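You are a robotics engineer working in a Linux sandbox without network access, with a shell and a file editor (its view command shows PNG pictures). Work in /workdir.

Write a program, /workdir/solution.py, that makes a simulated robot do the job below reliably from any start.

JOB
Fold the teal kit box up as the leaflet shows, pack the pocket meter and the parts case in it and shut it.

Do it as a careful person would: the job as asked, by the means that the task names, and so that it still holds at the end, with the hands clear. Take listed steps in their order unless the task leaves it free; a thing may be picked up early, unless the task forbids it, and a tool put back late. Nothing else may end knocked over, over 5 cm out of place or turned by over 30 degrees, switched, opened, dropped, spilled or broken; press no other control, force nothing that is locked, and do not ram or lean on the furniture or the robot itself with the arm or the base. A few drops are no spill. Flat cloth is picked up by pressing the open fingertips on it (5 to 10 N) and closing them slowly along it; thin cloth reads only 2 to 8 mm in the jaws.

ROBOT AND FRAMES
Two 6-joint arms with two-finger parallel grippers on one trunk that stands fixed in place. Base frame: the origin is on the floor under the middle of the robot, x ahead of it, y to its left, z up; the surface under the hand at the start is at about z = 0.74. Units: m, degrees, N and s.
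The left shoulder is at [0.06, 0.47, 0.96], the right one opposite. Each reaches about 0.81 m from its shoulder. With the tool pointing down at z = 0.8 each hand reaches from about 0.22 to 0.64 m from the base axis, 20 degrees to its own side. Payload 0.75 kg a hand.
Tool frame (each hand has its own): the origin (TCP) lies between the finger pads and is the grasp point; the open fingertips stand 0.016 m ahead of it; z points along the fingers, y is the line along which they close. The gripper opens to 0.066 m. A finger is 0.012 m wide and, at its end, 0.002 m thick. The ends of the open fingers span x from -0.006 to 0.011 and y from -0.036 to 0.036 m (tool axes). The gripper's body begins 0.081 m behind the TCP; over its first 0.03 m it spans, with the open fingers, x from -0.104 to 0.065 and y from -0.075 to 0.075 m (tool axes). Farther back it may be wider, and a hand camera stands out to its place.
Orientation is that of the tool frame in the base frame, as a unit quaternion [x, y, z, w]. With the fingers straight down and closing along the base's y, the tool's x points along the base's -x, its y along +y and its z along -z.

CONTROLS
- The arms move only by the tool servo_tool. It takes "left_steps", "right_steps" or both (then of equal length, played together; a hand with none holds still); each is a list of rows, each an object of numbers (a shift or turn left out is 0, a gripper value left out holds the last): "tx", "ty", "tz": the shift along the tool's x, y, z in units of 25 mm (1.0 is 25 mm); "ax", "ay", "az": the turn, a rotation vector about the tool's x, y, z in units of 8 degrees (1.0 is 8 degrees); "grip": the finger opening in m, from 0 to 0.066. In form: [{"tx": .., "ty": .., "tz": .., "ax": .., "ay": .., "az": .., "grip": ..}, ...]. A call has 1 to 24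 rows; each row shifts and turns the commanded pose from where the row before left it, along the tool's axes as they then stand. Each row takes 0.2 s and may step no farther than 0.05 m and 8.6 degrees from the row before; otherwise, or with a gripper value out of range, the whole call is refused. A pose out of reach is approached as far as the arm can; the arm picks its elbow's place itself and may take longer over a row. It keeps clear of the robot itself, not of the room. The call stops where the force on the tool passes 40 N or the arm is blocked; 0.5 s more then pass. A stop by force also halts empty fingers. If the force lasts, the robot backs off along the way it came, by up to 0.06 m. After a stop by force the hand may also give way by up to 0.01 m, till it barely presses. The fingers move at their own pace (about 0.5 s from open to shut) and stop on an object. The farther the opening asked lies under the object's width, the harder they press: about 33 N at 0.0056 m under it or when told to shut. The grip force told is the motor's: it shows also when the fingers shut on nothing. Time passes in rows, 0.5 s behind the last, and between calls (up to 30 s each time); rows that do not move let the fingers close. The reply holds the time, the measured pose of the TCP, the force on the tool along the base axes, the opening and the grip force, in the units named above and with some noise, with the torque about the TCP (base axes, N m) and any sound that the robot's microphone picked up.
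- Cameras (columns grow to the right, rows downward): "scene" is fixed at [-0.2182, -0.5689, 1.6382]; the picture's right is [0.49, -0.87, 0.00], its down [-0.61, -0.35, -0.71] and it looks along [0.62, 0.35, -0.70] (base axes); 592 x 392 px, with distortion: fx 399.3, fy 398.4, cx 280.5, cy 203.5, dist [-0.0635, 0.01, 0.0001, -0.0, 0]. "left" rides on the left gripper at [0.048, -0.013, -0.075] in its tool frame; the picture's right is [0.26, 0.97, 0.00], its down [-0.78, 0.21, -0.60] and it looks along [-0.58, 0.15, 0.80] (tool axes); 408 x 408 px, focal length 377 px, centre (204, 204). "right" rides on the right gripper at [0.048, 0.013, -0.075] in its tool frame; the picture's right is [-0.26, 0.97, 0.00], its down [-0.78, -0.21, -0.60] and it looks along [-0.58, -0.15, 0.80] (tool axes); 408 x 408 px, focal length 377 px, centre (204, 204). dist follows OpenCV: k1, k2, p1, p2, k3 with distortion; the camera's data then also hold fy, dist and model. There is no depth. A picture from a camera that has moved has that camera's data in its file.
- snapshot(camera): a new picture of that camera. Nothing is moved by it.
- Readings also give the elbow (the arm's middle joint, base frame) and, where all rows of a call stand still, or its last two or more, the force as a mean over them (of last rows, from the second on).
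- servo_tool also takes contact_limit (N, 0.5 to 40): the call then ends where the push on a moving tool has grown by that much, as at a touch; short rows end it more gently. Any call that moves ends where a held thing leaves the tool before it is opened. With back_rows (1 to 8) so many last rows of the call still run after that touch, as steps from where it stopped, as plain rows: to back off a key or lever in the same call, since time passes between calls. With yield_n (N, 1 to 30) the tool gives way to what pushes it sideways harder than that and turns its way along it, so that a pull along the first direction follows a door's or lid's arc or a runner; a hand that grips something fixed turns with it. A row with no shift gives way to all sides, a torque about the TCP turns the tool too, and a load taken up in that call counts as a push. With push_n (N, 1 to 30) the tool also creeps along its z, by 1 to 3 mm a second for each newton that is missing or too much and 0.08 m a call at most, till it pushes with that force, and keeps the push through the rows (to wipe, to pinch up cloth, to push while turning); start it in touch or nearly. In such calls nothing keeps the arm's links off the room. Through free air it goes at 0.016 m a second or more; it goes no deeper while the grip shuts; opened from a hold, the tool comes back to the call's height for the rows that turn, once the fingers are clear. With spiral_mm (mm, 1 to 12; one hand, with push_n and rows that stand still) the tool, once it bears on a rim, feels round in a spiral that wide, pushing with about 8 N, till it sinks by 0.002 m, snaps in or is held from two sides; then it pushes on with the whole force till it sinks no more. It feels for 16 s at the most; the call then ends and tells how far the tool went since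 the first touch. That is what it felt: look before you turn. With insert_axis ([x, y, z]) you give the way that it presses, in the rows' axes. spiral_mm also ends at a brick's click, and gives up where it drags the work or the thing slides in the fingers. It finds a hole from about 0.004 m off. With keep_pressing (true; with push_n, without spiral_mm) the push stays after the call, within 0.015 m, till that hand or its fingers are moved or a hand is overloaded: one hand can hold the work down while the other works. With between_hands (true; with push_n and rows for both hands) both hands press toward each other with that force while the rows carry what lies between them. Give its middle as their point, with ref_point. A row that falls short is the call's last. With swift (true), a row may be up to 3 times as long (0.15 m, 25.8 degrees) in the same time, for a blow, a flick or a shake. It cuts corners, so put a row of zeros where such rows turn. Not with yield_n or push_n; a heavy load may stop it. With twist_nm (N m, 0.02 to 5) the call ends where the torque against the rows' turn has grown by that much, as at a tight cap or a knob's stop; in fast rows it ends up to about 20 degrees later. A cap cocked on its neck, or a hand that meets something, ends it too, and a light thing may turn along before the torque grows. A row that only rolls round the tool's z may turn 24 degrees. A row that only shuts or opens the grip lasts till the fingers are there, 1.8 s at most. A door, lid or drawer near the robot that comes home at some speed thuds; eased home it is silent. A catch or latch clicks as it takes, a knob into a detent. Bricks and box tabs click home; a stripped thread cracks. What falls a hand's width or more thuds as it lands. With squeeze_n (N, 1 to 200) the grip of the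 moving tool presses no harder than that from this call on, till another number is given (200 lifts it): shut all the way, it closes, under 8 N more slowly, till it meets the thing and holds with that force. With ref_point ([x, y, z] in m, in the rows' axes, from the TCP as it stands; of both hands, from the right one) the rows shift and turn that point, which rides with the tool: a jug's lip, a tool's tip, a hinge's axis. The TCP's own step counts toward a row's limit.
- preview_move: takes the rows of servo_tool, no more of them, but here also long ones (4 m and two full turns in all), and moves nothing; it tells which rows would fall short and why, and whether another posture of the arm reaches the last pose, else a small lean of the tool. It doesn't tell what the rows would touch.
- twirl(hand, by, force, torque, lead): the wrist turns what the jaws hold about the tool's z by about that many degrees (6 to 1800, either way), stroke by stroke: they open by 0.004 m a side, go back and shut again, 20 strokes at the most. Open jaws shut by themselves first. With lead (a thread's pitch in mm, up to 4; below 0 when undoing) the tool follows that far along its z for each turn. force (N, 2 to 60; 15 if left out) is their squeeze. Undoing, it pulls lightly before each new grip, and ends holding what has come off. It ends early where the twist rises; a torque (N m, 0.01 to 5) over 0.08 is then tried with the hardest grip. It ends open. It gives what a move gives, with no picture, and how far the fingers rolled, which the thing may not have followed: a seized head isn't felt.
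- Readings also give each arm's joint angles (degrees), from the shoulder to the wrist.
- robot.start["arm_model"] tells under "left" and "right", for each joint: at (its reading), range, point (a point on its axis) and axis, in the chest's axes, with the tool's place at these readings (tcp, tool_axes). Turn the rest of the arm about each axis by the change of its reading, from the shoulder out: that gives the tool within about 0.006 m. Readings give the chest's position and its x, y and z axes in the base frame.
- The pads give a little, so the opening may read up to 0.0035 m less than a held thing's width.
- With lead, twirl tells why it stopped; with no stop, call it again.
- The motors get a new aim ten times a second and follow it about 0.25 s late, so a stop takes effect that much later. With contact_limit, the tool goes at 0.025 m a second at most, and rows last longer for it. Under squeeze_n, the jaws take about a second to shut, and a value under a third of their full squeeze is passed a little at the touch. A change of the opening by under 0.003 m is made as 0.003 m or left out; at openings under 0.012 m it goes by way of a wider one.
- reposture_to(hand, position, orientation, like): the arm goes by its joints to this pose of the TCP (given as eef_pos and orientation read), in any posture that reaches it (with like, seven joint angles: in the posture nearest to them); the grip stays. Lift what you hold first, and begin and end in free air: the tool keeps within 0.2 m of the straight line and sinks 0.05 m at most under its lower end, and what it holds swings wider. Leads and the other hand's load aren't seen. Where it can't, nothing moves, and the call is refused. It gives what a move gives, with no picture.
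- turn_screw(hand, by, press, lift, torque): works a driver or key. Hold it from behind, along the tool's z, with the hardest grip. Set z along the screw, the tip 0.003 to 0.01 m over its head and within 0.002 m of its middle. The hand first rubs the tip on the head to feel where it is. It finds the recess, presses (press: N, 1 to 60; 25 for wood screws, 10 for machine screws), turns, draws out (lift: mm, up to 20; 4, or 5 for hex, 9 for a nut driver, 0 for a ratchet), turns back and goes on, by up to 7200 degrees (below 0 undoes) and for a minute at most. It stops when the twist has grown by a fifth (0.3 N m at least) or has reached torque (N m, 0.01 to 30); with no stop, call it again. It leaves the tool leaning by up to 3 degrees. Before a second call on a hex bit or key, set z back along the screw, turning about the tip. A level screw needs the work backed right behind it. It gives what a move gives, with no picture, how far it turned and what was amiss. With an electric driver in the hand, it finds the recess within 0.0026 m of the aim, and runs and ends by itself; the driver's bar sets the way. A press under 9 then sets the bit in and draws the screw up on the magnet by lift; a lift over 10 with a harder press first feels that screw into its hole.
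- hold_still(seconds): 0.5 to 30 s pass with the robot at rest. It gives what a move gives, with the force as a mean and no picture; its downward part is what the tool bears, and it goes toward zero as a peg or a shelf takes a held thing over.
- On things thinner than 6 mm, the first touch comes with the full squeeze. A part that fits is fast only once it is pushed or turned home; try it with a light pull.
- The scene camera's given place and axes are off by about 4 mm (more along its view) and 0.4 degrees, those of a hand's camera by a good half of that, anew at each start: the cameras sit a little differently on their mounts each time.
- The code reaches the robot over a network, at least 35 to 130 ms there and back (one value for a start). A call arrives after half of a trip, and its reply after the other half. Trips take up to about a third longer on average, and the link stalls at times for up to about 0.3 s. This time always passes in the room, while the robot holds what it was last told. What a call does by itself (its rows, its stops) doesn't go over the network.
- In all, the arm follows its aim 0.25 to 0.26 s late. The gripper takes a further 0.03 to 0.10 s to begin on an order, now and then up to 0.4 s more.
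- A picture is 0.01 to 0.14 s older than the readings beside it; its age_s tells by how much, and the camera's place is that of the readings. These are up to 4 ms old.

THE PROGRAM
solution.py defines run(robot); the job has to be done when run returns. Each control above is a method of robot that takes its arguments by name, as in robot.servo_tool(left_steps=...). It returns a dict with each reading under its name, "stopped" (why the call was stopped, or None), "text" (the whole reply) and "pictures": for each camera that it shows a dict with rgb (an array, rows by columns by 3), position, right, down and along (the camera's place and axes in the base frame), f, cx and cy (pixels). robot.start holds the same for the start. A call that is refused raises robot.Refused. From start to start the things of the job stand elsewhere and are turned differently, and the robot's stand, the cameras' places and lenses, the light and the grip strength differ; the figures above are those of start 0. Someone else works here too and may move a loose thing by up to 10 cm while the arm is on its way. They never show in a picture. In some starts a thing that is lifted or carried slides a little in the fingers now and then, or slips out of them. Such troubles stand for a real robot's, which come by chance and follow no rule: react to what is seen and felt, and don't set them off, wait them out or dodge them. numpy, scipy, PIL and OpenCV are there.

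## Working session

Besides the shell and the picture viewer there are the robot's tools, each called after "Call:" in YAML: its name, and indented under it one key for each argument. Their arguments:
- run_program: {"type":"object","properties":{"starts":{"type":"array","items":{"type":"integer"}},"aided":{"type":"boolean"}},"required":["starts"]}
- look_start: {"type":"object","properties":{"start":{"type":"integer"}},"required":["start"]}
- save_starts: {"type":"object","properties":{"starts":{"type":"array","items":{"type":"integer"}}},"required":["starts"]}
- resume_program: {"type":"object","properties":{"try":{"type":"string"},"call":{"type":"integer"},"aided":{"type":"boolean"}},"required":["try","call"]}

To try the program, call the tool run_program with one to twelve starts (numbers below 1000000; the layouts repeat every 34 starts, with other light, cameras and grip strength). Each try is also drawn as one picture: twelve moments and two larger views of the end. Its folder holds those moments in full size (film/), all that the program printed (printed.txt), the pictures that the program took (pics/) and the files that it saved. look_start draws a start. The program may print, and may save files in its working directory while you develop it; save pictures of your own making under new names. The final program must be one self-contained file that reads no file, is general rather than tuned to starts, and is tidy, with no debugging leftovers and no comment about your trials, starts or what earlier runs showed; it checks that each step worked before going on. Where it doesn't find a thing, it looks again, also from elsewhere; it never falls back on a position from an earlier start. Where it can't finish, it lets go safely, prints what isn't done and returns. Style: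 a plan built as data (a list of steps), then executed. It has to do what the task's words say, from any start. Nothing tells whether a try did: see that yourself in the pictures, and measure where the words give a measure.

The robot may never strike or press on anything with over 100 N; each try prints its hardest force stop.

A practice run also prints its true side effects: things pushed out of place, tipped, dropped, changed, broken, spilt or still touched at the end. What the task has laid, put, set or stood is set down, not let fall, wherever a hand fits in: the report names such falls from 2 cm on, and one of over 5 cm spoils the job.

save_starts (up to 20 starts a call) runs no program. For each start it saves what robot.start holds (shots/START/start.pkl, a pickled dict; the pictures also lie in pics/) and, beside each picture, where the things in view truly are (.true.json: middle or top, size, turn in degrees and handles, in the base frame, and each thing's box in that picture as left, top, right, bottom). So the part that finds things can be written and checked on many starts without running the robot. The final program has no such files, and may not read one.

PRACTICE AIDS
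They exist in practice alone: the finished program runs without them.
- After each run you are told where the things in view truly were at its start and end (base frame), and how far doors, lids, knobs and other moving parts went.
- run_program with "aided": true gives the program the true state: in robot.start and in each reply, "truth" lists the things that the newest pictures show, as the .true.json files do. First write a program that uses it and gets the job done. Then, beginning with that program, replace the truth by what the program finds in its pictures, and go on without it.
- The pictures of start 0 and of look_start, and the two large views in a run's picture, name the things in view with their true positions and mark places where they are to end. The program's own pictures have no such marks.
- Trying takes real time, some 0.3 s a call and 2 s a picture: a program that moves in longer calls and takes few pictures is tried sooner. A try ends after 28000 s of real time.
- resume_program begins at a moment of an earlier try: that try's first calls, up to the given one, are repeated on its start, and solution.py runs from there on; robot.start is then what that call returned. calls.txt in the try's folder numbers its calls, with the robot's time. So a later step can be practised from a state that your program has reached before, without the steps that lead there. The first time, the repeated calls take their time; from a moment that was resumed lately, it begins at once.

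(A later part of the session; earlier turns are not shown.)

```bash
cd /workdir; cat src/g_look.py src/b_card.py; cat dev/debug.py; cat res s; ls runs 2>/dev/null | tail -3; ls
```

```text
# ---------------------------------------------------------------- looking

# A hand camera's view: the point of the box frame, the heading and slant of the line of sight, its length,
# and whether the edge that matters may stand out against the dark beyond the bench.
View = namedtuple('View', 'hand target heading slant distance dark_behind', defaults=(False,))
CALIBRATION_VIEWS = [View('left', (0, 90, 0), -90, 10, 0.32), View('left', (-50, 90, 0), -130, 35, 0.25),
                     View('left', (50, 80, 0), -30, 35, 0.25), View('left', (0, 110, 0), -90, 45, 0.26),
                     View('left', (0, 60, 0), 120, 15, 0.28), View('left', (40, 100, 0), -60, 15, 0.23),
                     View('right', (0, -150, 0), 90, 10, 0.34), View('right', (-50, -130, 0), 130, 35, 0.25),
                     View('right', (60, -130, 0), 30, 35, 0.25), View('right', (0, -120, 0), 90, 45, 0.28),
                     View('right', (0, -240, 0), -120, 15, 0.28), View('right', (40, -250, 0), 60, 20, 0.24)]


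class Worker(Mover):
    """The arms together with what their cameras have seen."""

    def __init__(self, robot):
        super().__init__(robot)
        self.items = {}                 # name: x, y and yaw
        self.calibrated = False
        self.seen = set()               # the looks taken since anything was last touched
        self.whites = {camera: [] for camera in (*HANDS, 'scene')}
        self.mounts = {hand: Picture(robot.start['pictures'][hand], [], hand, arm.q).mount for hand, arm in self.arms.items()}

    def snapshot(self, hand=None):
        """A picture of a hand's camera at rest, or of the scene camera."""
        data = self.robot.snapshot(camera=hand or 'scene')['pictures'][hand or 'scene']
        if hand is None:
            return Picture(data, self.whites['scene'])
        eye, axes = camera_of(data)
        axes = axes @ self.mounts[hand].axes.T
        q = inverse(hand, eye - axes @ (self.mounts[hand].eye + TIP), axes)
        picture = Picture(data, self.whites[hand], hand, q, self.arms[hand].width)
        picture.camera = picture.placed(self.arms[hand].error)
        return picture

    def view(self, hand, target, heading, slant, distance, unlike=()):
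        """A picture of a point along a line of sight, from the nearest posture or one unlike earlier ones."""
        arm, mount = self.arms[hand], self.mounts[hand]
        sight = rot_z(heading) @ rot_y(-slant) @ -UP
        in_tool = aim(mount.axes @ (0, -0.05, 1), np.array([0, 1.0, 0]))
        options = []
        for spin in range(0, 360, 20):
            axes = aim(sight, rot_z(heading)[:, 1]) @ rot_z(spin) @ in_tool.T
            options.append([Way(target - sight * distance - axes @ mount.eye, axes, OPEN)])

        def cost(qs):
            if len(unlike):
                return -min(np.linalg.norm(qs[0] - q) for q in unlike) / 2e4
            return max(abs(qs[0] - arm.q) / JOINT_STEP) / 3e3 + strain(qs)

        self.fly(hand, self.choose(hand, options, True, cost)[0])
        return self.snapshot(hand)

    def card_view(self, view, unlike=()):
        target = self.card.at(*view.target)
        if not self.calibrated:
            target[0] = np.clip(target[0], 0.33, 0.5)
        return self.view(view.hand, target, self.card.yaw + view.heading, view.slant, view.distance, unlike)

    def find_card(self, pictures, shapes=({},), yaw_span=30):
        """Search for the card's silhouette in any of some shapes (angles of creases); tell how well it fits."""
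        card, _ = max((search_card(self.card.bent(angles), pictures, 0.24, yaw_span, 0.016) for angles in shapes),
                      key=lambda entry: entry[1])
        self.card, share = search_card(card, pictures, 0.02, 6, 0.004)
        return share

    def survey(self):
        """Find the flat blank and calibrate both hands on it."""
        for hand in HANDS:
            self.home(hand)
        pictures = [self.snapshot()]
        if self.find_card(pictures, yaw_span=60) < 0.6:
            for hand in HANDS:
                pictures.append(self.view(hand, np.array([0.42, 0.08 * SIDE[hand], TABLE]), -60 * SIDE[hand], 20, 0.42))
                self.home(hand)
            self.find_card(pictures, yaw_span=60)
        views, shifts = [], {hand: [] for hand in HANDS}
        for view in CALIBRATION_VIEWS:
            self.home(OTHER[view.hand])
            try:
                picture = self.card_view(view, [picture.q for picture, _ in views if picture.hand == view.hand])
            except Trouble:
                continue
            shifts[view.hand].append(picture.mount_shift(self.arms[view.hand].width))
            matches = register(picture, self.card)
            if matches:
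                views.append((picture, matches))
        while all(sum(picture.hand == hand for picture, _ in views) >= 4 for hand in HANDS):
            card, errors, misfits = calibrate(views, self.card, {hand: np.median(shifts[hand], axis=0) for hand in HANDS})
            if misfits.max() < 1:
                if all(max(abs(error[:9] / ERROR_SIGMA[:9])) < 4.5 for error in errors.values()):
                    self.card, self.calibrated = card, True
                    for hand, arm in self.arms.items():
                        arm.error = errors[hand]
                return
            del views[misfits.argmax()]

    def look(self, view, scans=()):
        """Update the card's state from a view; where it is not made out, search for it and look from elsewhere."""
        if not self.arms[OTHER[view.hand]].hold:
            self.home(OTHER[view.hand])
        best = Sighting(self.card, 0)
        shapes = [{}] + (scans[0][::len(scans[0]) // 8 + 1] if scans else [])
        for heading, slant, farther in ((0, 0, 0), (30, 5, 0.03), (-30, 5, 0.03), (0, -15, 0.06)):
            try:
                picture = self.card_view(view._replace(heading=view.heading + heading, slant=view.slant + slant,
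                                                       distance=view.distance + farther))
            except Trouble:
                continue
            if view.dark_behind:
                picture.unmask(np.concatenate([arm.hull() for arm in self.arms.values()]))
            for search in (False, True):
                if search:
                    self.find_card([picture, self.snapshot()], shapes)
                best = max(best, track(picture, self.arms[view.hand].error, self.card, scans), key=lambda s: s.share)
                if best.share > 0.62:
                    self.card = best.card
                if best.share > 0.79:
                    return
        if best.share < 0.62:
            raise Trouble('the box cannot be made out')

    def look_for(self, name):
        """Find an item: where it was last, where the scene camera shows its colour, then all over the bench."""
        def places():
            if name in self.items:
                yield self.items[name][:2]
            for pose, _ in item_blobs(self.snapshot(), name)[:2]:
                yield pose[:2]
            usual = 1 if name == 'pocket meter' else -1
            yield from (np.array([x, y * usual]) for y in (0.35, 0.12, 0.55, -0.12, -0.35) for x in (0.34, 0.52))

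        for place in places():
            for distance in (0.3, 0.26):
                hand = 'left' if place[1] > 0 else 'right'
                try:
                    self.home(OTHER[hand])
                    reach = place - shoulder(hand)[:2]
                    picture = self.view(hand, np.r_[place, TABLE], np.degrees(np.arctan2(reach[1], reach[0])),
                                        np.interp(np.linalg.norm(reach), [0.35, 0.6], [5, 25]), distance)
                except Trouble:
                    break
                pose, blobs = fit_item(picture, name), item_blobs(picture, name)
                if pose is not None:
                    self.items[name] = pose
                    return
                if not blobs:
                    break
                place = blobs[0][0][:2]
        raise Trouble(f'the {name} is nowhere to be seen')


# ---------------------------------------------------------------- the card
# Box frame: origin under the middle of the base, Y toward the front wall, X away from the robot.

Panel = namedtuple('Panel', 'parent crease outward outline')
HALF_CARD = 1.5
FAR, NEAR = 1, -1
FRONT, BACK = 1, -1


def side_name(side):
    return 'far side' if side == FAR else 'near side'


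def ear_name(side, end):
    return ('far ' if side == FAR else 'near ') + ('front ear' if end == FRONT else 'back ear')


def wing_name(side):
    return 'far wing' if side == FAR else 'near wing'


def cut_panels():
    """The panels of the flat blank, each after the one that it hangs on."""
    def strip(parent, y0, half0, y1, half1):
        outline = [(-half0, y0), (half0, y0), (half1, y1), (-half1, y1)]
        return Panel(parent, (0, y0), (0, np.sign(y1 - y0)), np.array(outline, float))

    panels = {'base': strip(None, -86.5, 86.5, 86.5, 86.5),
              'front wall': strip('base', 86.5, 88, 135.7, 88),
              'wall top': strip('front wall', 135.7, 84.5, 142.4, 84.5),
              'inner wall': strip('wall top', 142.4, 84, 189.1, 81),
              'back wall': strip('base', -86.5, 86.5, -135.6, 86.5),
              'lid': strip('back wall', -135.6, 82, -298.7, 82),
              'flap': strip('lid', -298.7, 77, -339.1, 65.3)}
    wall = np.array([(86.5, -83.3), (135.4, -83.3), (135.4, 83.3), (86.5, 83.3)])
    wing = np.array([(82, -141.5), (91, -143), (101, -150.7), (106, -157), (122.9, -187), (122.9, -275.7), (82, -292)])
    tab = np.array([(32, 189.1), (65, 189.1), (65, 192.2), (32, 192.2)])
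    for side in (FAR, NEAR):
        panels[side_name(side)] = Panel('base', (side * 86.5, 0), (side, 0), wall * (side, 1))
        panels[wing_name(side)] = Panel('lid', (side * 82, 0), (side, 0), wing * (side, 1))
        panels[f'tab {side}'] = Panel('inner wall', (0, 189.1), (0, 1), tab * (side, 1))
        for end, tip in ((FRONT, 142.8), (BACK, 139.7)):
            ear = np.array([(89.5, 83.3), (133.7, 83.3), (133.7, tip - 18.8), (123.5, tip), (89.5, tip)])
            panels[ear_name(side, end)] = Panel(side_name(side), (0, end * 83.3), (0, end), ear * (side, end))
    return panels


PANELS = cut_panels()
NAMES = list(PANELS)
SLOTS = [np.array([(30, 77.4), (66, 77.4), (66, 82), (30, 82)]) * (side, 1) for side in (FAR, NEAR)]


def sides_of(outline):
    """Starts, ends and outward normals of the sides of a convex outline."""
    ends = np.roll(outline, -1, axis=0)
    normals = unit(ends - outline)[:, ::-1] * (1, -1)
    return outline, ends, normals * np.sign(((outline - outline.mean(0)) * normals).sum(1))[:, None]


SIDES = [sides_of(panel.outline) for panel in PANELS.values()]


def depth_in(index, points):
    """How far flat points lie inside a panel; negative outside it."""
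    starts, _, normals = SIDES[index]
    return ((starts * normals).sum(1) - points @ normals.T).min(1)


def on_blank(points):
    return np.max([depth_in(i, points) for i in range(len(NAMES))], axis=0) >= 0


def sample_edges(spacing=5):
    """Points along all panel outlines: their panel, place, outward normal and whether the card is cut there."""
    outlines = [(i, sides, 1) for i, sides in enumerate(SIDES)] + [(0, sides_of(slot), -1) for slot in SLOTS]
    rows = []
    for index, sides, sign in outlines:
        for start, end, normal in zip(*sides):
            count = int(np.linalg.norm(end - start) / spacing)
            rows += [(index, *(start + (end - start) * (k + 0.5) / count), *(normal * sign), sign) for k in range(count)]
    rows = np.array(rows)
    points, normals = rows[:, 1:3], rows[:, 3:5]
    return rows[:, 0].astype(int), points, normals, ~on_blank(points + normals * 0.5) | (rows[:, 5] < 0)


def sample_faces(spacing=12):
    """Points well inside the panels: their panel and place."""
    grid = np.mgrid[-132:133:spacing, -336:190:spacing].reshape(2, -1).T.astype(float)
    inside = np.array([depth_in(i, grid) for i in range(len(NAMES))])
    keep = inside.max(0) > 4
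    return inside.argmax(0)[keep], grid[keep]


EDGE_PANEL, EDGE_POINT, EDGE_NORMAL, EDGE_CUT = sample_edges()
FACE_PANEL, FACE_POINT = sample_faces()


class Card:
    """The blank's state: x, y and yaw of its base, then the angle of each panel's crease."""

    def __init__(self, state):
        self.state = np.array(state, float)
        self.centre, self.yaw = np.array([*self.state[:2], TABLE]), self.state[2]
        self.axes = rot_z(self.yaw)
        self.x, self.y = self.axes[:, 0], self.axes[:, 1]
        turns, shifts = [self.axes], [self.at(0, 0, HALF_CARD)]
        for name in NAMES[1:]:
            parent, crease, outward, _ = PANELS[name]
            crease, k = np.array([*crease, 0]) / 1000, NAMES.index(parent)
            turns.append(turns[k] @ turn(np.array([outward[1], -outward[0], 0]) * self[name]))
            shifts.append(shifts[k] + (turns[k] - turns[-1]) @ crease)
        self.turns, self.shifts = np.array(turns), np.array(shifts)

    def __getitem__(self, name):
        return self.state[3 + NAMES.index(name)]

    def bent(self, angles):
        """The same card with some creases at other angles."""
        state = self.state.copy()
        for name, angle in angles.items():
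            state[3 + NAMES.index(name)] = angle
        return Card(state)

    def placed(self, pose):
        """The same card at another x, y and yaw."""
        return Card(np.r_[pose, self.state[3:]])

    def at(self, x, y, z=0.0):
        """Base-frame place of a point of the box frame."""
        return self.centre + self.axes @ np.array([x, y, z]) / 1000

    def vectors(self, panels, flat):
        return np.einsum('nij,nj->ni', self.turns[panels, :, :2], flat)

    def points(self, panels, flat, lift=0.0):
        """Base-frame places of points of the flat blank, lifted off their panel's middle plane."""
        return self.shifts[panels] + (self.vectors(panels, flat) + self.turns[panels, :, 2] * np.reshape(lift, (-1, 1))) / 1000

    def behind(self, eye, points, own):
        """How far beyond each point the ray from the eye first meets another panel (negative: before it)."""
        rays = points - eye
        first = np.full(len(points), np.inf)
        for i, (axes, shift) in enumerate(zip(self.turns, self.shifts)):
            origin, way = (eye - shift) @ axes, rays @ axes
            reach = -origin[2] / np.where(abs(way[:, 2]) < 1e-9, 1e-9, way[:, 2])
            hit = (reach > 0) & (own != i) & (depth_in(i, (origin[:2] + way[:, :2] * reach[:, None]) * 1000) > 0)
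            first = np.where(hit, np.minimum(first, reach), first)
        return (first - 1) * np.linalg.norm(rays, axis=1)

    def facing(self, eye, panels, flat):
        """Cosine between each point's panel normal and its way to the eye."""
        return (unit(eye - self.points(panels, flat)) * self.turns[panels, :, 2]).sum(1)

    def visible_edges(self, eye):
        """Edge samples where the eye sees a teal face end, and that face's lift."""
        facing = self.facing(eye, EDGE_PANEL, EDGE_POINT)
        lift = HALF_CARD * np.sign(facing)
        inner = self.points(EDGE_PANEL, EDGE_POINT - EDGE_NORMAL * 2, lift)
        outer = self.points(EDGE_PANEL, EDGE_POINT + EDGE_NORMAL * 2.5)
        ends_seen = EDGE_CUT & ((unit(eye - outer) * self.vectors(EDGE_PANEL, EDGE_NORMAL)).sum(1) > 0.35)
        beyond = self.behind(eye, outer, EDGE_PANEL)
        clear = (abs(facing) > 0.12) & (self.behind(eye, inner, EDGE_PANEL) > 0)
        seen = np.flatnonzero(clear & (np.isinf(beyond) | (ends_seen & (beyond > 0.008))))
        return seen, lift[seen]

    def visible_faces(self, eye):
        """Places of the face samples that the eye sees, and their panels."""
        points = self.points(FACE_PANEL, FACE_POINT, HALF_CARD * np.sign(self.facing(eye, FACE_PANEL, FACE_POINT)))
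        seen = self.behind(eye, points, FACE_PANEL) > 0
        return points[seen], FACE_PANEL[seen]




# ================================================================ DEV LAYER
import pickle, os, sys, time, traceback, builtins
np.set_printoptions(precision=3, suppress=True, linewidth=200)
OUT = open('out.txt', 'w'); VERB = open('verb.txt', 'w'); LOOKS = []; STATES = []; G = {}
OPT = eval(open('/workdir/dev/opt.txt').read()) if os.path.exists('/workdir/dev/opt.txt') else {}
def say(*a): builtins.print(*a, file=OUT, flush=True); builtins.print(*a, file=VERB, flush=True)
def print(*a): say('   !!', ' '.join(map(str, a))[:130])
TN = {'far side': 'left side', 'near side': 'right side', 'far wing': 'left lid wing', 'near wing': 'right lid wing', 'flap': 'lid flap'}
for s_, t_ in (('far', 'left'), ('near', 'right')):
    for e_ in ('front', 'back'): TN[f'{s_} {e_} ear'] = f'{t_} {e_} ear'
SHORT = {n: ''.join(w[0] for w in n.split()) for n in NAMES[1:] if not n.startswith('tab')}; SHORT.update({'lid': 'lid', 'flap': 'fl', 'far wing': 'fwg', 'near wing': 'nwg'})
fm = lambda v, k=1000, d=1: '[%s]' % ' '.join('%.*f' % (d, x) for x in np.asarray(v, float) * k)
class Proxy:
    def __init__(s, robot):
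        s.r = robot; s.start = robot.start; s.Refused = robot.Refused; s.n = 0; s.truth = {}; s.fresh = set(); s.t = robot.start['t']; s.note(robot.start)
    def note(s, r):
        s.t = r.get('t', s.t)
        if 'truth' in r: s.fresh = set()
        for t in r.get('truth', []): n = t['name'].replace('teal kit box ', ''); s.truth[n] = t; s.fresh.add(n)
        if 'left_eef_pos' in r: s.last = r
        extra = [l for l in r['text'].split('\n') if not l.startswith(('left_', 'right_', 'chest', 't:', 'taken')) and 'joints allow' not in l and 'stops so far' not in l]
        if extra and s.n: say('   >>', f'#{s.n}', ' / '.join(extra)[:150])
    def __getattr__(s, name):
        f = getattr(s.r, name)
        def call(**kw):
            r = f(**kw); s.n += 1; s.note(r)
            if name == 'snapshot': s.data = r['pictures'][kw['camera']]
            return r
        return call
    def angles(s): return {n: s.truth[TN.get(n, n)]['now'] for n in SHORT if TN.get(n, n) in s.fresh}
    def box(s):
        t = s.truth.get('teal kit box')
        return None if t is None else np.r_[t['centre'][:2], (t['yaw'] + 360) % 360 - 180]
def compare(bot):
    p = bot.robot; b = p.box(); a = p.angles(); c = bot.card
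    o = 'pose %s %.1f' % (fm(c.state[:2], d=0), c.yaw)
    if b is not None: o += ' err %s %.1f' % (fm(c.state[:2] - b[:2]), c.yaw - b[2])
    return o + ' ' + ' '.join('%s=%.0f' % (SHORT[n], c[n]) + ('/%.0f' % a[n] if n in a and abs(a[n] - c[n]) > 1.5 else '' if n in a else '?') for n in SHORT if abs(c[n]) > 2.5 or abs(a.get(n, 0)) > 2.5)
_play = Mover.play
def play(self, paths, *a, **kw):
    try: _play(self, paths, *a, **kw)
    finally:
        p = self.robot; caller = [f.name for f in traceback.extract_stack()[:-1] if f.name not in ('run', 'play', '<lambda>', 'wrapped')][-2:]
        for h, ways in paths.items():
            arm = self.arms[h]; B = self.card.axes
            builtins.print(f'#{p.n} {p.t:.0f}s {"/".join(caller)} {h[0]} tip', fm((arm.tip - self.card.centre) @ B), 'err', fm((arm.tip - ways[-1].tip) @ B), 'F', fm(np.array(p.last[h + '_contact_force']) @ B, 1, 0),
                           'w%.1f' % (arm.width * 1000), 'q', fm(arm.q, 1, 0), '|', p.box(), ' '.join('%s=%.0f' % (SHORT[n], v) for n, v in p.angles().items() if abs(v) > 1.5), file=VERB, flush=True)
Mover.play = play
_track = track
def track(picture, error, card, scans):
    t = time.process_time(); s = _track(picture, error, card, scans); p = G['bot'].robot
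    LOOKS.append(dict(kind='track', n=p.n, step=G['step'], data=p.data, hand=picture.hand, q=picture.q, error=error, card=card.state, scans=scans, result=s.card.state, box=p.box(), angles=p.angles()))
    G['seen'] = '#%d %.2f' % (p.n, s.share)
    if not s.share > 0.79: say('   poor track', G['seen'])
    return s
_look = Worker.look
def look(self, view, scans=()): _look(self, view, scans); say('   look', G.get('seen', ''), compare(self))
_snapshot = Worker.snapshot
def snapshot(self, hand=None):
    pic = _snapshot(self, hand); p = self.robot
    LOOKS.append(dict(kind='snap', n=p.n, step=G['step'], data=p.data, hand=hand, q=pic.q, error=hand and self.arms[hand].error, card=self.card.state, box=p.box(), angles=p.angles(), truth=dict(p.truth)))
    return pic
Worker.snapshot = snapshot
_calibrate = calibrate
def calibrate(views, card, mounts):
    r = _calibrate(views, card, mounts); say('   calibrate', len(views), fm(r[2], 1)); return r
_survey = Worker.survey
def survey(self):
    _survey(self); say('   survey', compare(self))
    for h, arm in self.arms.items(): say('     ', h, fm(arm.error[:6], 1), fm(arm.error[6:12]), fm(arm.error[12:], 1))
_look_for = Worker.look_for
def look_for(self, name):
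    _look_for(self, name); t = self.robot.truth.get(name); e = self.items[name]
    say('   found', name, f'#{self.robot.n}', fm(e[:2], d=0), '%.0f' % e[2], *(() if t is None else ('err', fm(e[:2] - t['centre'][:2]), '%.0f' % ((e[2] - t['yaw'] + 90) % 180 - 90), 'z', t['centre'][2], 'tilt', t.get('tilt'))))
def swap(f):
    for old, new in ((_look, look), (_look_for, look_for), (_survey, survey)):
        if f is old: return new
        for cell in getattr(f, '__closure__', None) or ():
            if cell.cell_contents is old: cell.cell_contents = new
    return f
Worker.look, Worker.look_for, Worker.survey = look, look_for, survey
_fly = Mover.route
def route(self, hand, goal):
    r = _fly(self, hand, goal)
    if r[0] < -0.004: builtins.print('   tight route', hand, round(r[0] * 1000), file=VERB)
    return r
Mover.route = route
def state(bot): return dict(arms={h: dict(vars(a), hold=a.hold and tuple(a.hold)) for h, a in bot.arms.items()}, card=bot.card.state, items=dict(bot.items), clicks=bot.clicks, presses=bot.presses, calibrated=bot.calibrated, mounts={h: tuple(m) for h, m in bot.mounts.items()})
def mark(bot, what):
    STATES.append(pickle.dumps(dict(index=G['index'], n=bot.robot.n, t=bot.robot.t, what=what, truth=bot.robot.truth, **state(bot))))
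class Done(BaseException): pass
_perform = perform
def perform(bot, step):
    G['index'] = i = PLAN.index(step); G['step'] = step.text; G['bot'] = bot
    if i < G.get('from', 0): return True
    if i > OPT.get('until', 99): raise Done
    if G.pop('load', None):
        st = G['st']; bot.card = Card(st['card']); bot.items = st['items']; bot.clicks = st['clicks']; bot.presses = st.get('presses', 0); bot.calibrated = st['calibrated']; bot.mounts = {h: Camera(*m) for h, m in st['mounts'].items()}
        for h, a in bot.arms.items(): vars(a).update(st['arms'][h]); a.hold = a.hold and Hold(*a.hold); a.sure = st['arms'][h].get('sure', h not in st.get('unsure', ()))
        bot.robot.n = st['n']; bot.robot.truth = {**st['truth'], **bot.robot.truth}
    say(f'{i} #{bot.robot.n} {bot.robot.t:.0f}s {step.text}'); mark(bot, 'start')
    def act(bot): say(f'   act #{bot.robot.n}'); mark(bot, 'act'); step.act(bot)
    return _perform(bot, step._replace(look=swap(step.look), act=act))
exec(open('/workdir/dev/hook.py').read() if OPT.get('hook') else '')
_run = run
def run(robot):
    if robot.start['t'] > 0:
        k = int(os.getcwd().split('start')[-1]); G['st'] = st = pickle.load(open(f'/workdir/dev/resume{k}.pkl', 'rb')); G['from'] = OPT.get('from', st['index']); G['load'] = True
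        global Picture
        _init = Worker.__init__
        def init(self, robot): Mover.__init__(self, robot); self.seen = set(); self.whites = {c: [] for c in ("left", "right", "scene")}
        Worker.__init__ = init
    p = Proxy(robot); t = time.time()
    try: _run(p)
    except Done: pass
    except Exception: say(traceback.format_exc())
    finally:
        say(f'end #{p.n} {p.t:.0f}s real {time.time() - t:.0f}s cpu {time.process_time():.0f}s')
        pickle.dump(LOOKS, open('looks.pkl', 'wb')); pickle.dump(STATES, open('states.pkl', 'wb'))
#!/usr/bin/env python3
# res RUN_startK CALL : prepare resuming at that call
import sys,pickle
d='/workdir/runs/'+sys.argv[1]
st=[s for s in map(pickle.loads,pickle.load(open(d+'/states.pkl','rb'))) if s['n']==int(sys.argv[2])][-1]
pickle.dump(st,open('/workdir/dev/resume%s.pkl'%d.split('start')[-1],'wb')); print(st['index'],st['what'],st['t'])
#!/bin/bash
# s [run] : short summary of each start: repeated acts, troubles, end
d=$(ls -d /workdir/runs/*_start* | sort | tail -1); n=${1:-$(basename $d | cut -d_ -f1)}
for x in /workdir/runs/${n}_start${2:-*}; do echo "== $(basename $x)"; python3 - $x/out.txt <<'P'
import sys,re
steps=[];rep=[]
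for l in open(sys.argv[1]):
    l=l.rstrip()
    if re.match(r'\d+ #',l): steps.append([l.split()[0],0])
    elif l.startswith('   act'): steps[-1][1]+=1
    elif l.startswith(('   !!','   >>','end','Trace')) or 'Error' in l or 'poor' in l: rep.append(f'  [{steps[-1][0]}] '+l.strip()[:135])
print('  acts',' '.join(f'{a}:{b}' for a,b in steps if b>1)); print('\n'.join(rep))
P
done; date
085_start1083
085_start1084
085_start1085
dev
mk
mont
o
pics
res
runs
s
shots
solution.py
src
start0
v
view
vv
```

```bash
cd /workdir; cat dev/an15.py; python3 dev/an15.py 082 083 084 085
```

```text
import glob,re,sys,numpy as np
def vec(l,k): return np.array(re.search(k+r' \[([^\]]*)\]',l).group(1).split(),float)
for f in sorted(sum((glob.glob(f'/workdir/runs/{p}_start*/verb.txt') for p in sys.argv[1:]),[])):
    T=open(f).read()
    if '\n19 #' not in T: continue
    T=T[T.index('\n19 #'):]; T=T[:T.index('\n21 #')] if '\n21 #' in T else T
    o=[]; first=True
    for l in T.split('\n'):
        if 'heard' in l: o.append('C'*l.count('click')); 
        m=re.search(r'(roll_front|seat_front|lock_front) l tip',l)
        if m:
            g=lambda k:(re.findall(r' %s=(\S+)'%k,l) or ['0'])[0]; t=vec(l,'tip')
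            if m.group(1)=='roll_front': o.append('R(%.0f,%.1f) ns%s fs%s'%(t[1],t[2],g('ns'),g('fs')))
            elif m.group(1)=='lock_front': o.append('L%s'%g('wt'))
            else: o.append('%s/%s'%(g('wt'),re.search(r' w(\d+)',l).group(1)))
    print(f.split('/')[-2].replace('_start',':'),' '.join(o)[:150])
082:1 R(73,8.2) ns90 fs90 71/8 71/8 76/20 CC 81/8 80/19 80/30 L86
082:11 R(72,7.1) ns90 fs90 70/8 78/9 79/20 CC 81/8 80/19 80/29 L90
082:13 R(73,2.4) ns90 fs90 71/8 72/9 76/20 CC 81/8 81/19 81/29 L89
082:15 R(72,8.5) ns90 fs90 71/8 71/8 70/20 CC 81/9 81/20 81/30 L88
082:17 R(73,6.3) ns90 fs90 71/8 71/8 70/20 CC 80/8 80/19 80/29 L88
082:22 R(72,9.6) ns90 fs90 71/8 74/9 77/20 CC 81/9 81/20 81/30 L90
082:25 R(72,7.7) ns90 fs90 71/8 79/9 CC 80/20 81/9 81/20 81/30 L90
082:28 R(73,4.9) ns90 fs90 70/8 70/8 70/20 CC 80/9 80/20 80/30 L90
082:3 R(70,7.8) ns90 fs90 71/8 80/9 CC 81/20 82/8 82/20 82/30 L89
082:5 R(71,6.1) ns90 fs90 71/8 76/9 78/20 CC 81/9 81/20 81/30 L91
082:7 R(72,3.6) ns90 fs90 71/8 71/8 70/20 CC 81/9 80/20 80/30 L91
082:9 R(71,6.9) ns90 fs90 71/8 75/9 79/20 CC 80/8 80/19 80/29 L90
083:1020 R(73,9.5) ns90 fs90 71/8 78/9 79/20 CC 81/8 81/19 81/29 L89
083:1022 R(71,7.0) ns90 fs90 70/8 71/8 70/20 78/9 78/19 79/8 79/9 79/20 CC 81/9 81/20 81/30 L90
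083:1024 R(73,8.0) ns90 fs90 72/8 79/9 79/20 CC 80/8 80/19 80/29 L89
083:1026 R(74,3.5) ns90 fs90 70/8 70/8 70/20 CC 80/9 80/20 80/30 L89
083:1028 R(70,10.2) ns90 fs90 71/8 71/8 70/20 70/10 70/20 70/8 71/9 77/20 80/9 79/20 80/8 80/9 79/20 CC 80/8 80/20 80/30 L88
083:1030 R(71,4.4) ns90 fs90 71/8 72/8 70/19 CC 80/8 80/19 80/29 L88
083:1032 R(73,4.7) ns90 fs90 72/8 72/9 70/20 70/10 69/20 75/8 75/8 75/20 CC 80/9 80/20 80/30 L89
083:1034 R(71,8.0) ns90 fs90 80/18 71/8 73/8 79/20 CC 80/9 80/20 80/30 L89
083:1036 R(74,6.4) ns90 fs90 71/8 71/8 70/19 CC 81/9 80/20 80/30 L89
083:1038 R(73,3.6) ns90 fs90 70/8 71/9 70/20 CC 81/9 80/19 80/30 L88
083:1039 R(73,7.5) ns90 fs90 75/8 78/9 79/20 CC 82/9 82/19 82/30 L89
083:1040 R(71,8.8) ns90 fs90 81/18 71/8 79/9 80/20 CC 81/8 81/20 81/29 L90
084:1021 R(73,8.3) ns90 fs90 71/8 78/9 78/20 CC 82/9 82/20 82/30 L89
084:1023 R(72,9.1) ns90 fs90 80/17 70/8 70/8 70/20 80/8 80/19 CC 80/8 80/9 80/20 80/8 80/20 80/29 L89
084:1025 R(69,11.0) ns91 fs90 72/13 71/8 71/8 70/20 72/8 75/19 77/8 77/9 79/20 CC 80/9 80/20 80/30 L90
084:1027 R(72,9.5) ns90 fs90 71/8 78/9 79/20 CC 81/9 81/20 81/30 L90
084:1029 R(73,9.7) ns91 fs90 71/8 71/8 70/20 79/9 79/20 79/8 79/8 79/20 CC 80/8 80/19 80/29 L87
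084:1030 R(72,7.0) ns90 fs90 70/8 77/9 78/20 CC 82/9 81/19 81/30 L88
084:1031 R(71,8.9) ns90 fs90 71/8 76/9 78/20 CC 80/8 80/19 80/29 L89
084:1032 R(72,8.9) ns90 fs90 71/8 71/8 70/20 CC 82/9 81/20 81/30 L88
084:1033 R(71,7.7) ns90 fs90 71/8 79/9 80/20 CC 81/9 81/20 81/29 L90
084:1038 R(70,8.5) ns90 fs90 71/8 71/8 80/20 CC 80/8 80/19 80/29 L91
084:1039 R(70,3.1) ns90 fs90 71/8 71/8 70/20 CC 81/9 80/19 80/30 L89
084:1042 R(75,3.3) ns90 fs90 71/8 72/8 70/19 74/9 75/20 76/8 76/9 76/20 CC 81/9 80/20 80/30 L89
085:1069 R(72,9.0) ns90 fs90 71/8 76/9 78/20 79/8 79/20 CC L86
085:1071 R(74,3.4) ns90 fs90 70/10 70/10 70/20 70/10 70/20 71/9 71/8 70/19 70/9 70/19 71/9 71/9 70/19 70/9 70/19 70/30 L50 R(72,2.0) ns88 fs88 49/24 47/24 47/2
085:1073 R(72,9.4) ns90 fs90 83/19 71/8 72/9 70/20 CC 81/9 80/20 80/30 L89
085:1075 R(74,8.9) ns90 fs90 71/8 71/8 70/20 CC 80/8 80/19 80/29 L87
085:1077 R(73,3.5) ns90 fs90 70/8 70/8 70/20 79/9 79/20 79/8 79/9 79/20 CC 82/9 81/20 81/30 L90
085:1078 R(184,17.8) ns90 fs87 R(72,8.6) ns90 fs90 71/8 76/9 78/20 CC 81/9 81/19 81/30 L90
085:1079 R(71,7.3) ns90 fs90 76/16 71/8 73/9 77/20 CC 80/8 80/19 80/29 L89
085:1080 R(72,7.4) ns90 fs90 71/8 77/9 78/20 80/8 CC 80/19 80/30 L88
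085:1081 R(70,3.0) ns90 fs90 71/8 74/9 78/20 CC 80/8 80/20 80/29 L90
085:1083 R(71,8.2) ns90 fs90 71/8 CC 80/9 80/20 80/9 80/20 80/30 L90
085:1084 R(71,7.3) ns90 fs90 73/8 73/8 77/20 CC 81/9 81/20 81/30 L89
085:1085 R(72,9.4) ns90 fs91 71/8 75/9 78/20 79/8 79/20 CC 80/8 80/8 80/20 81/9 81/20 81/30 L88
```

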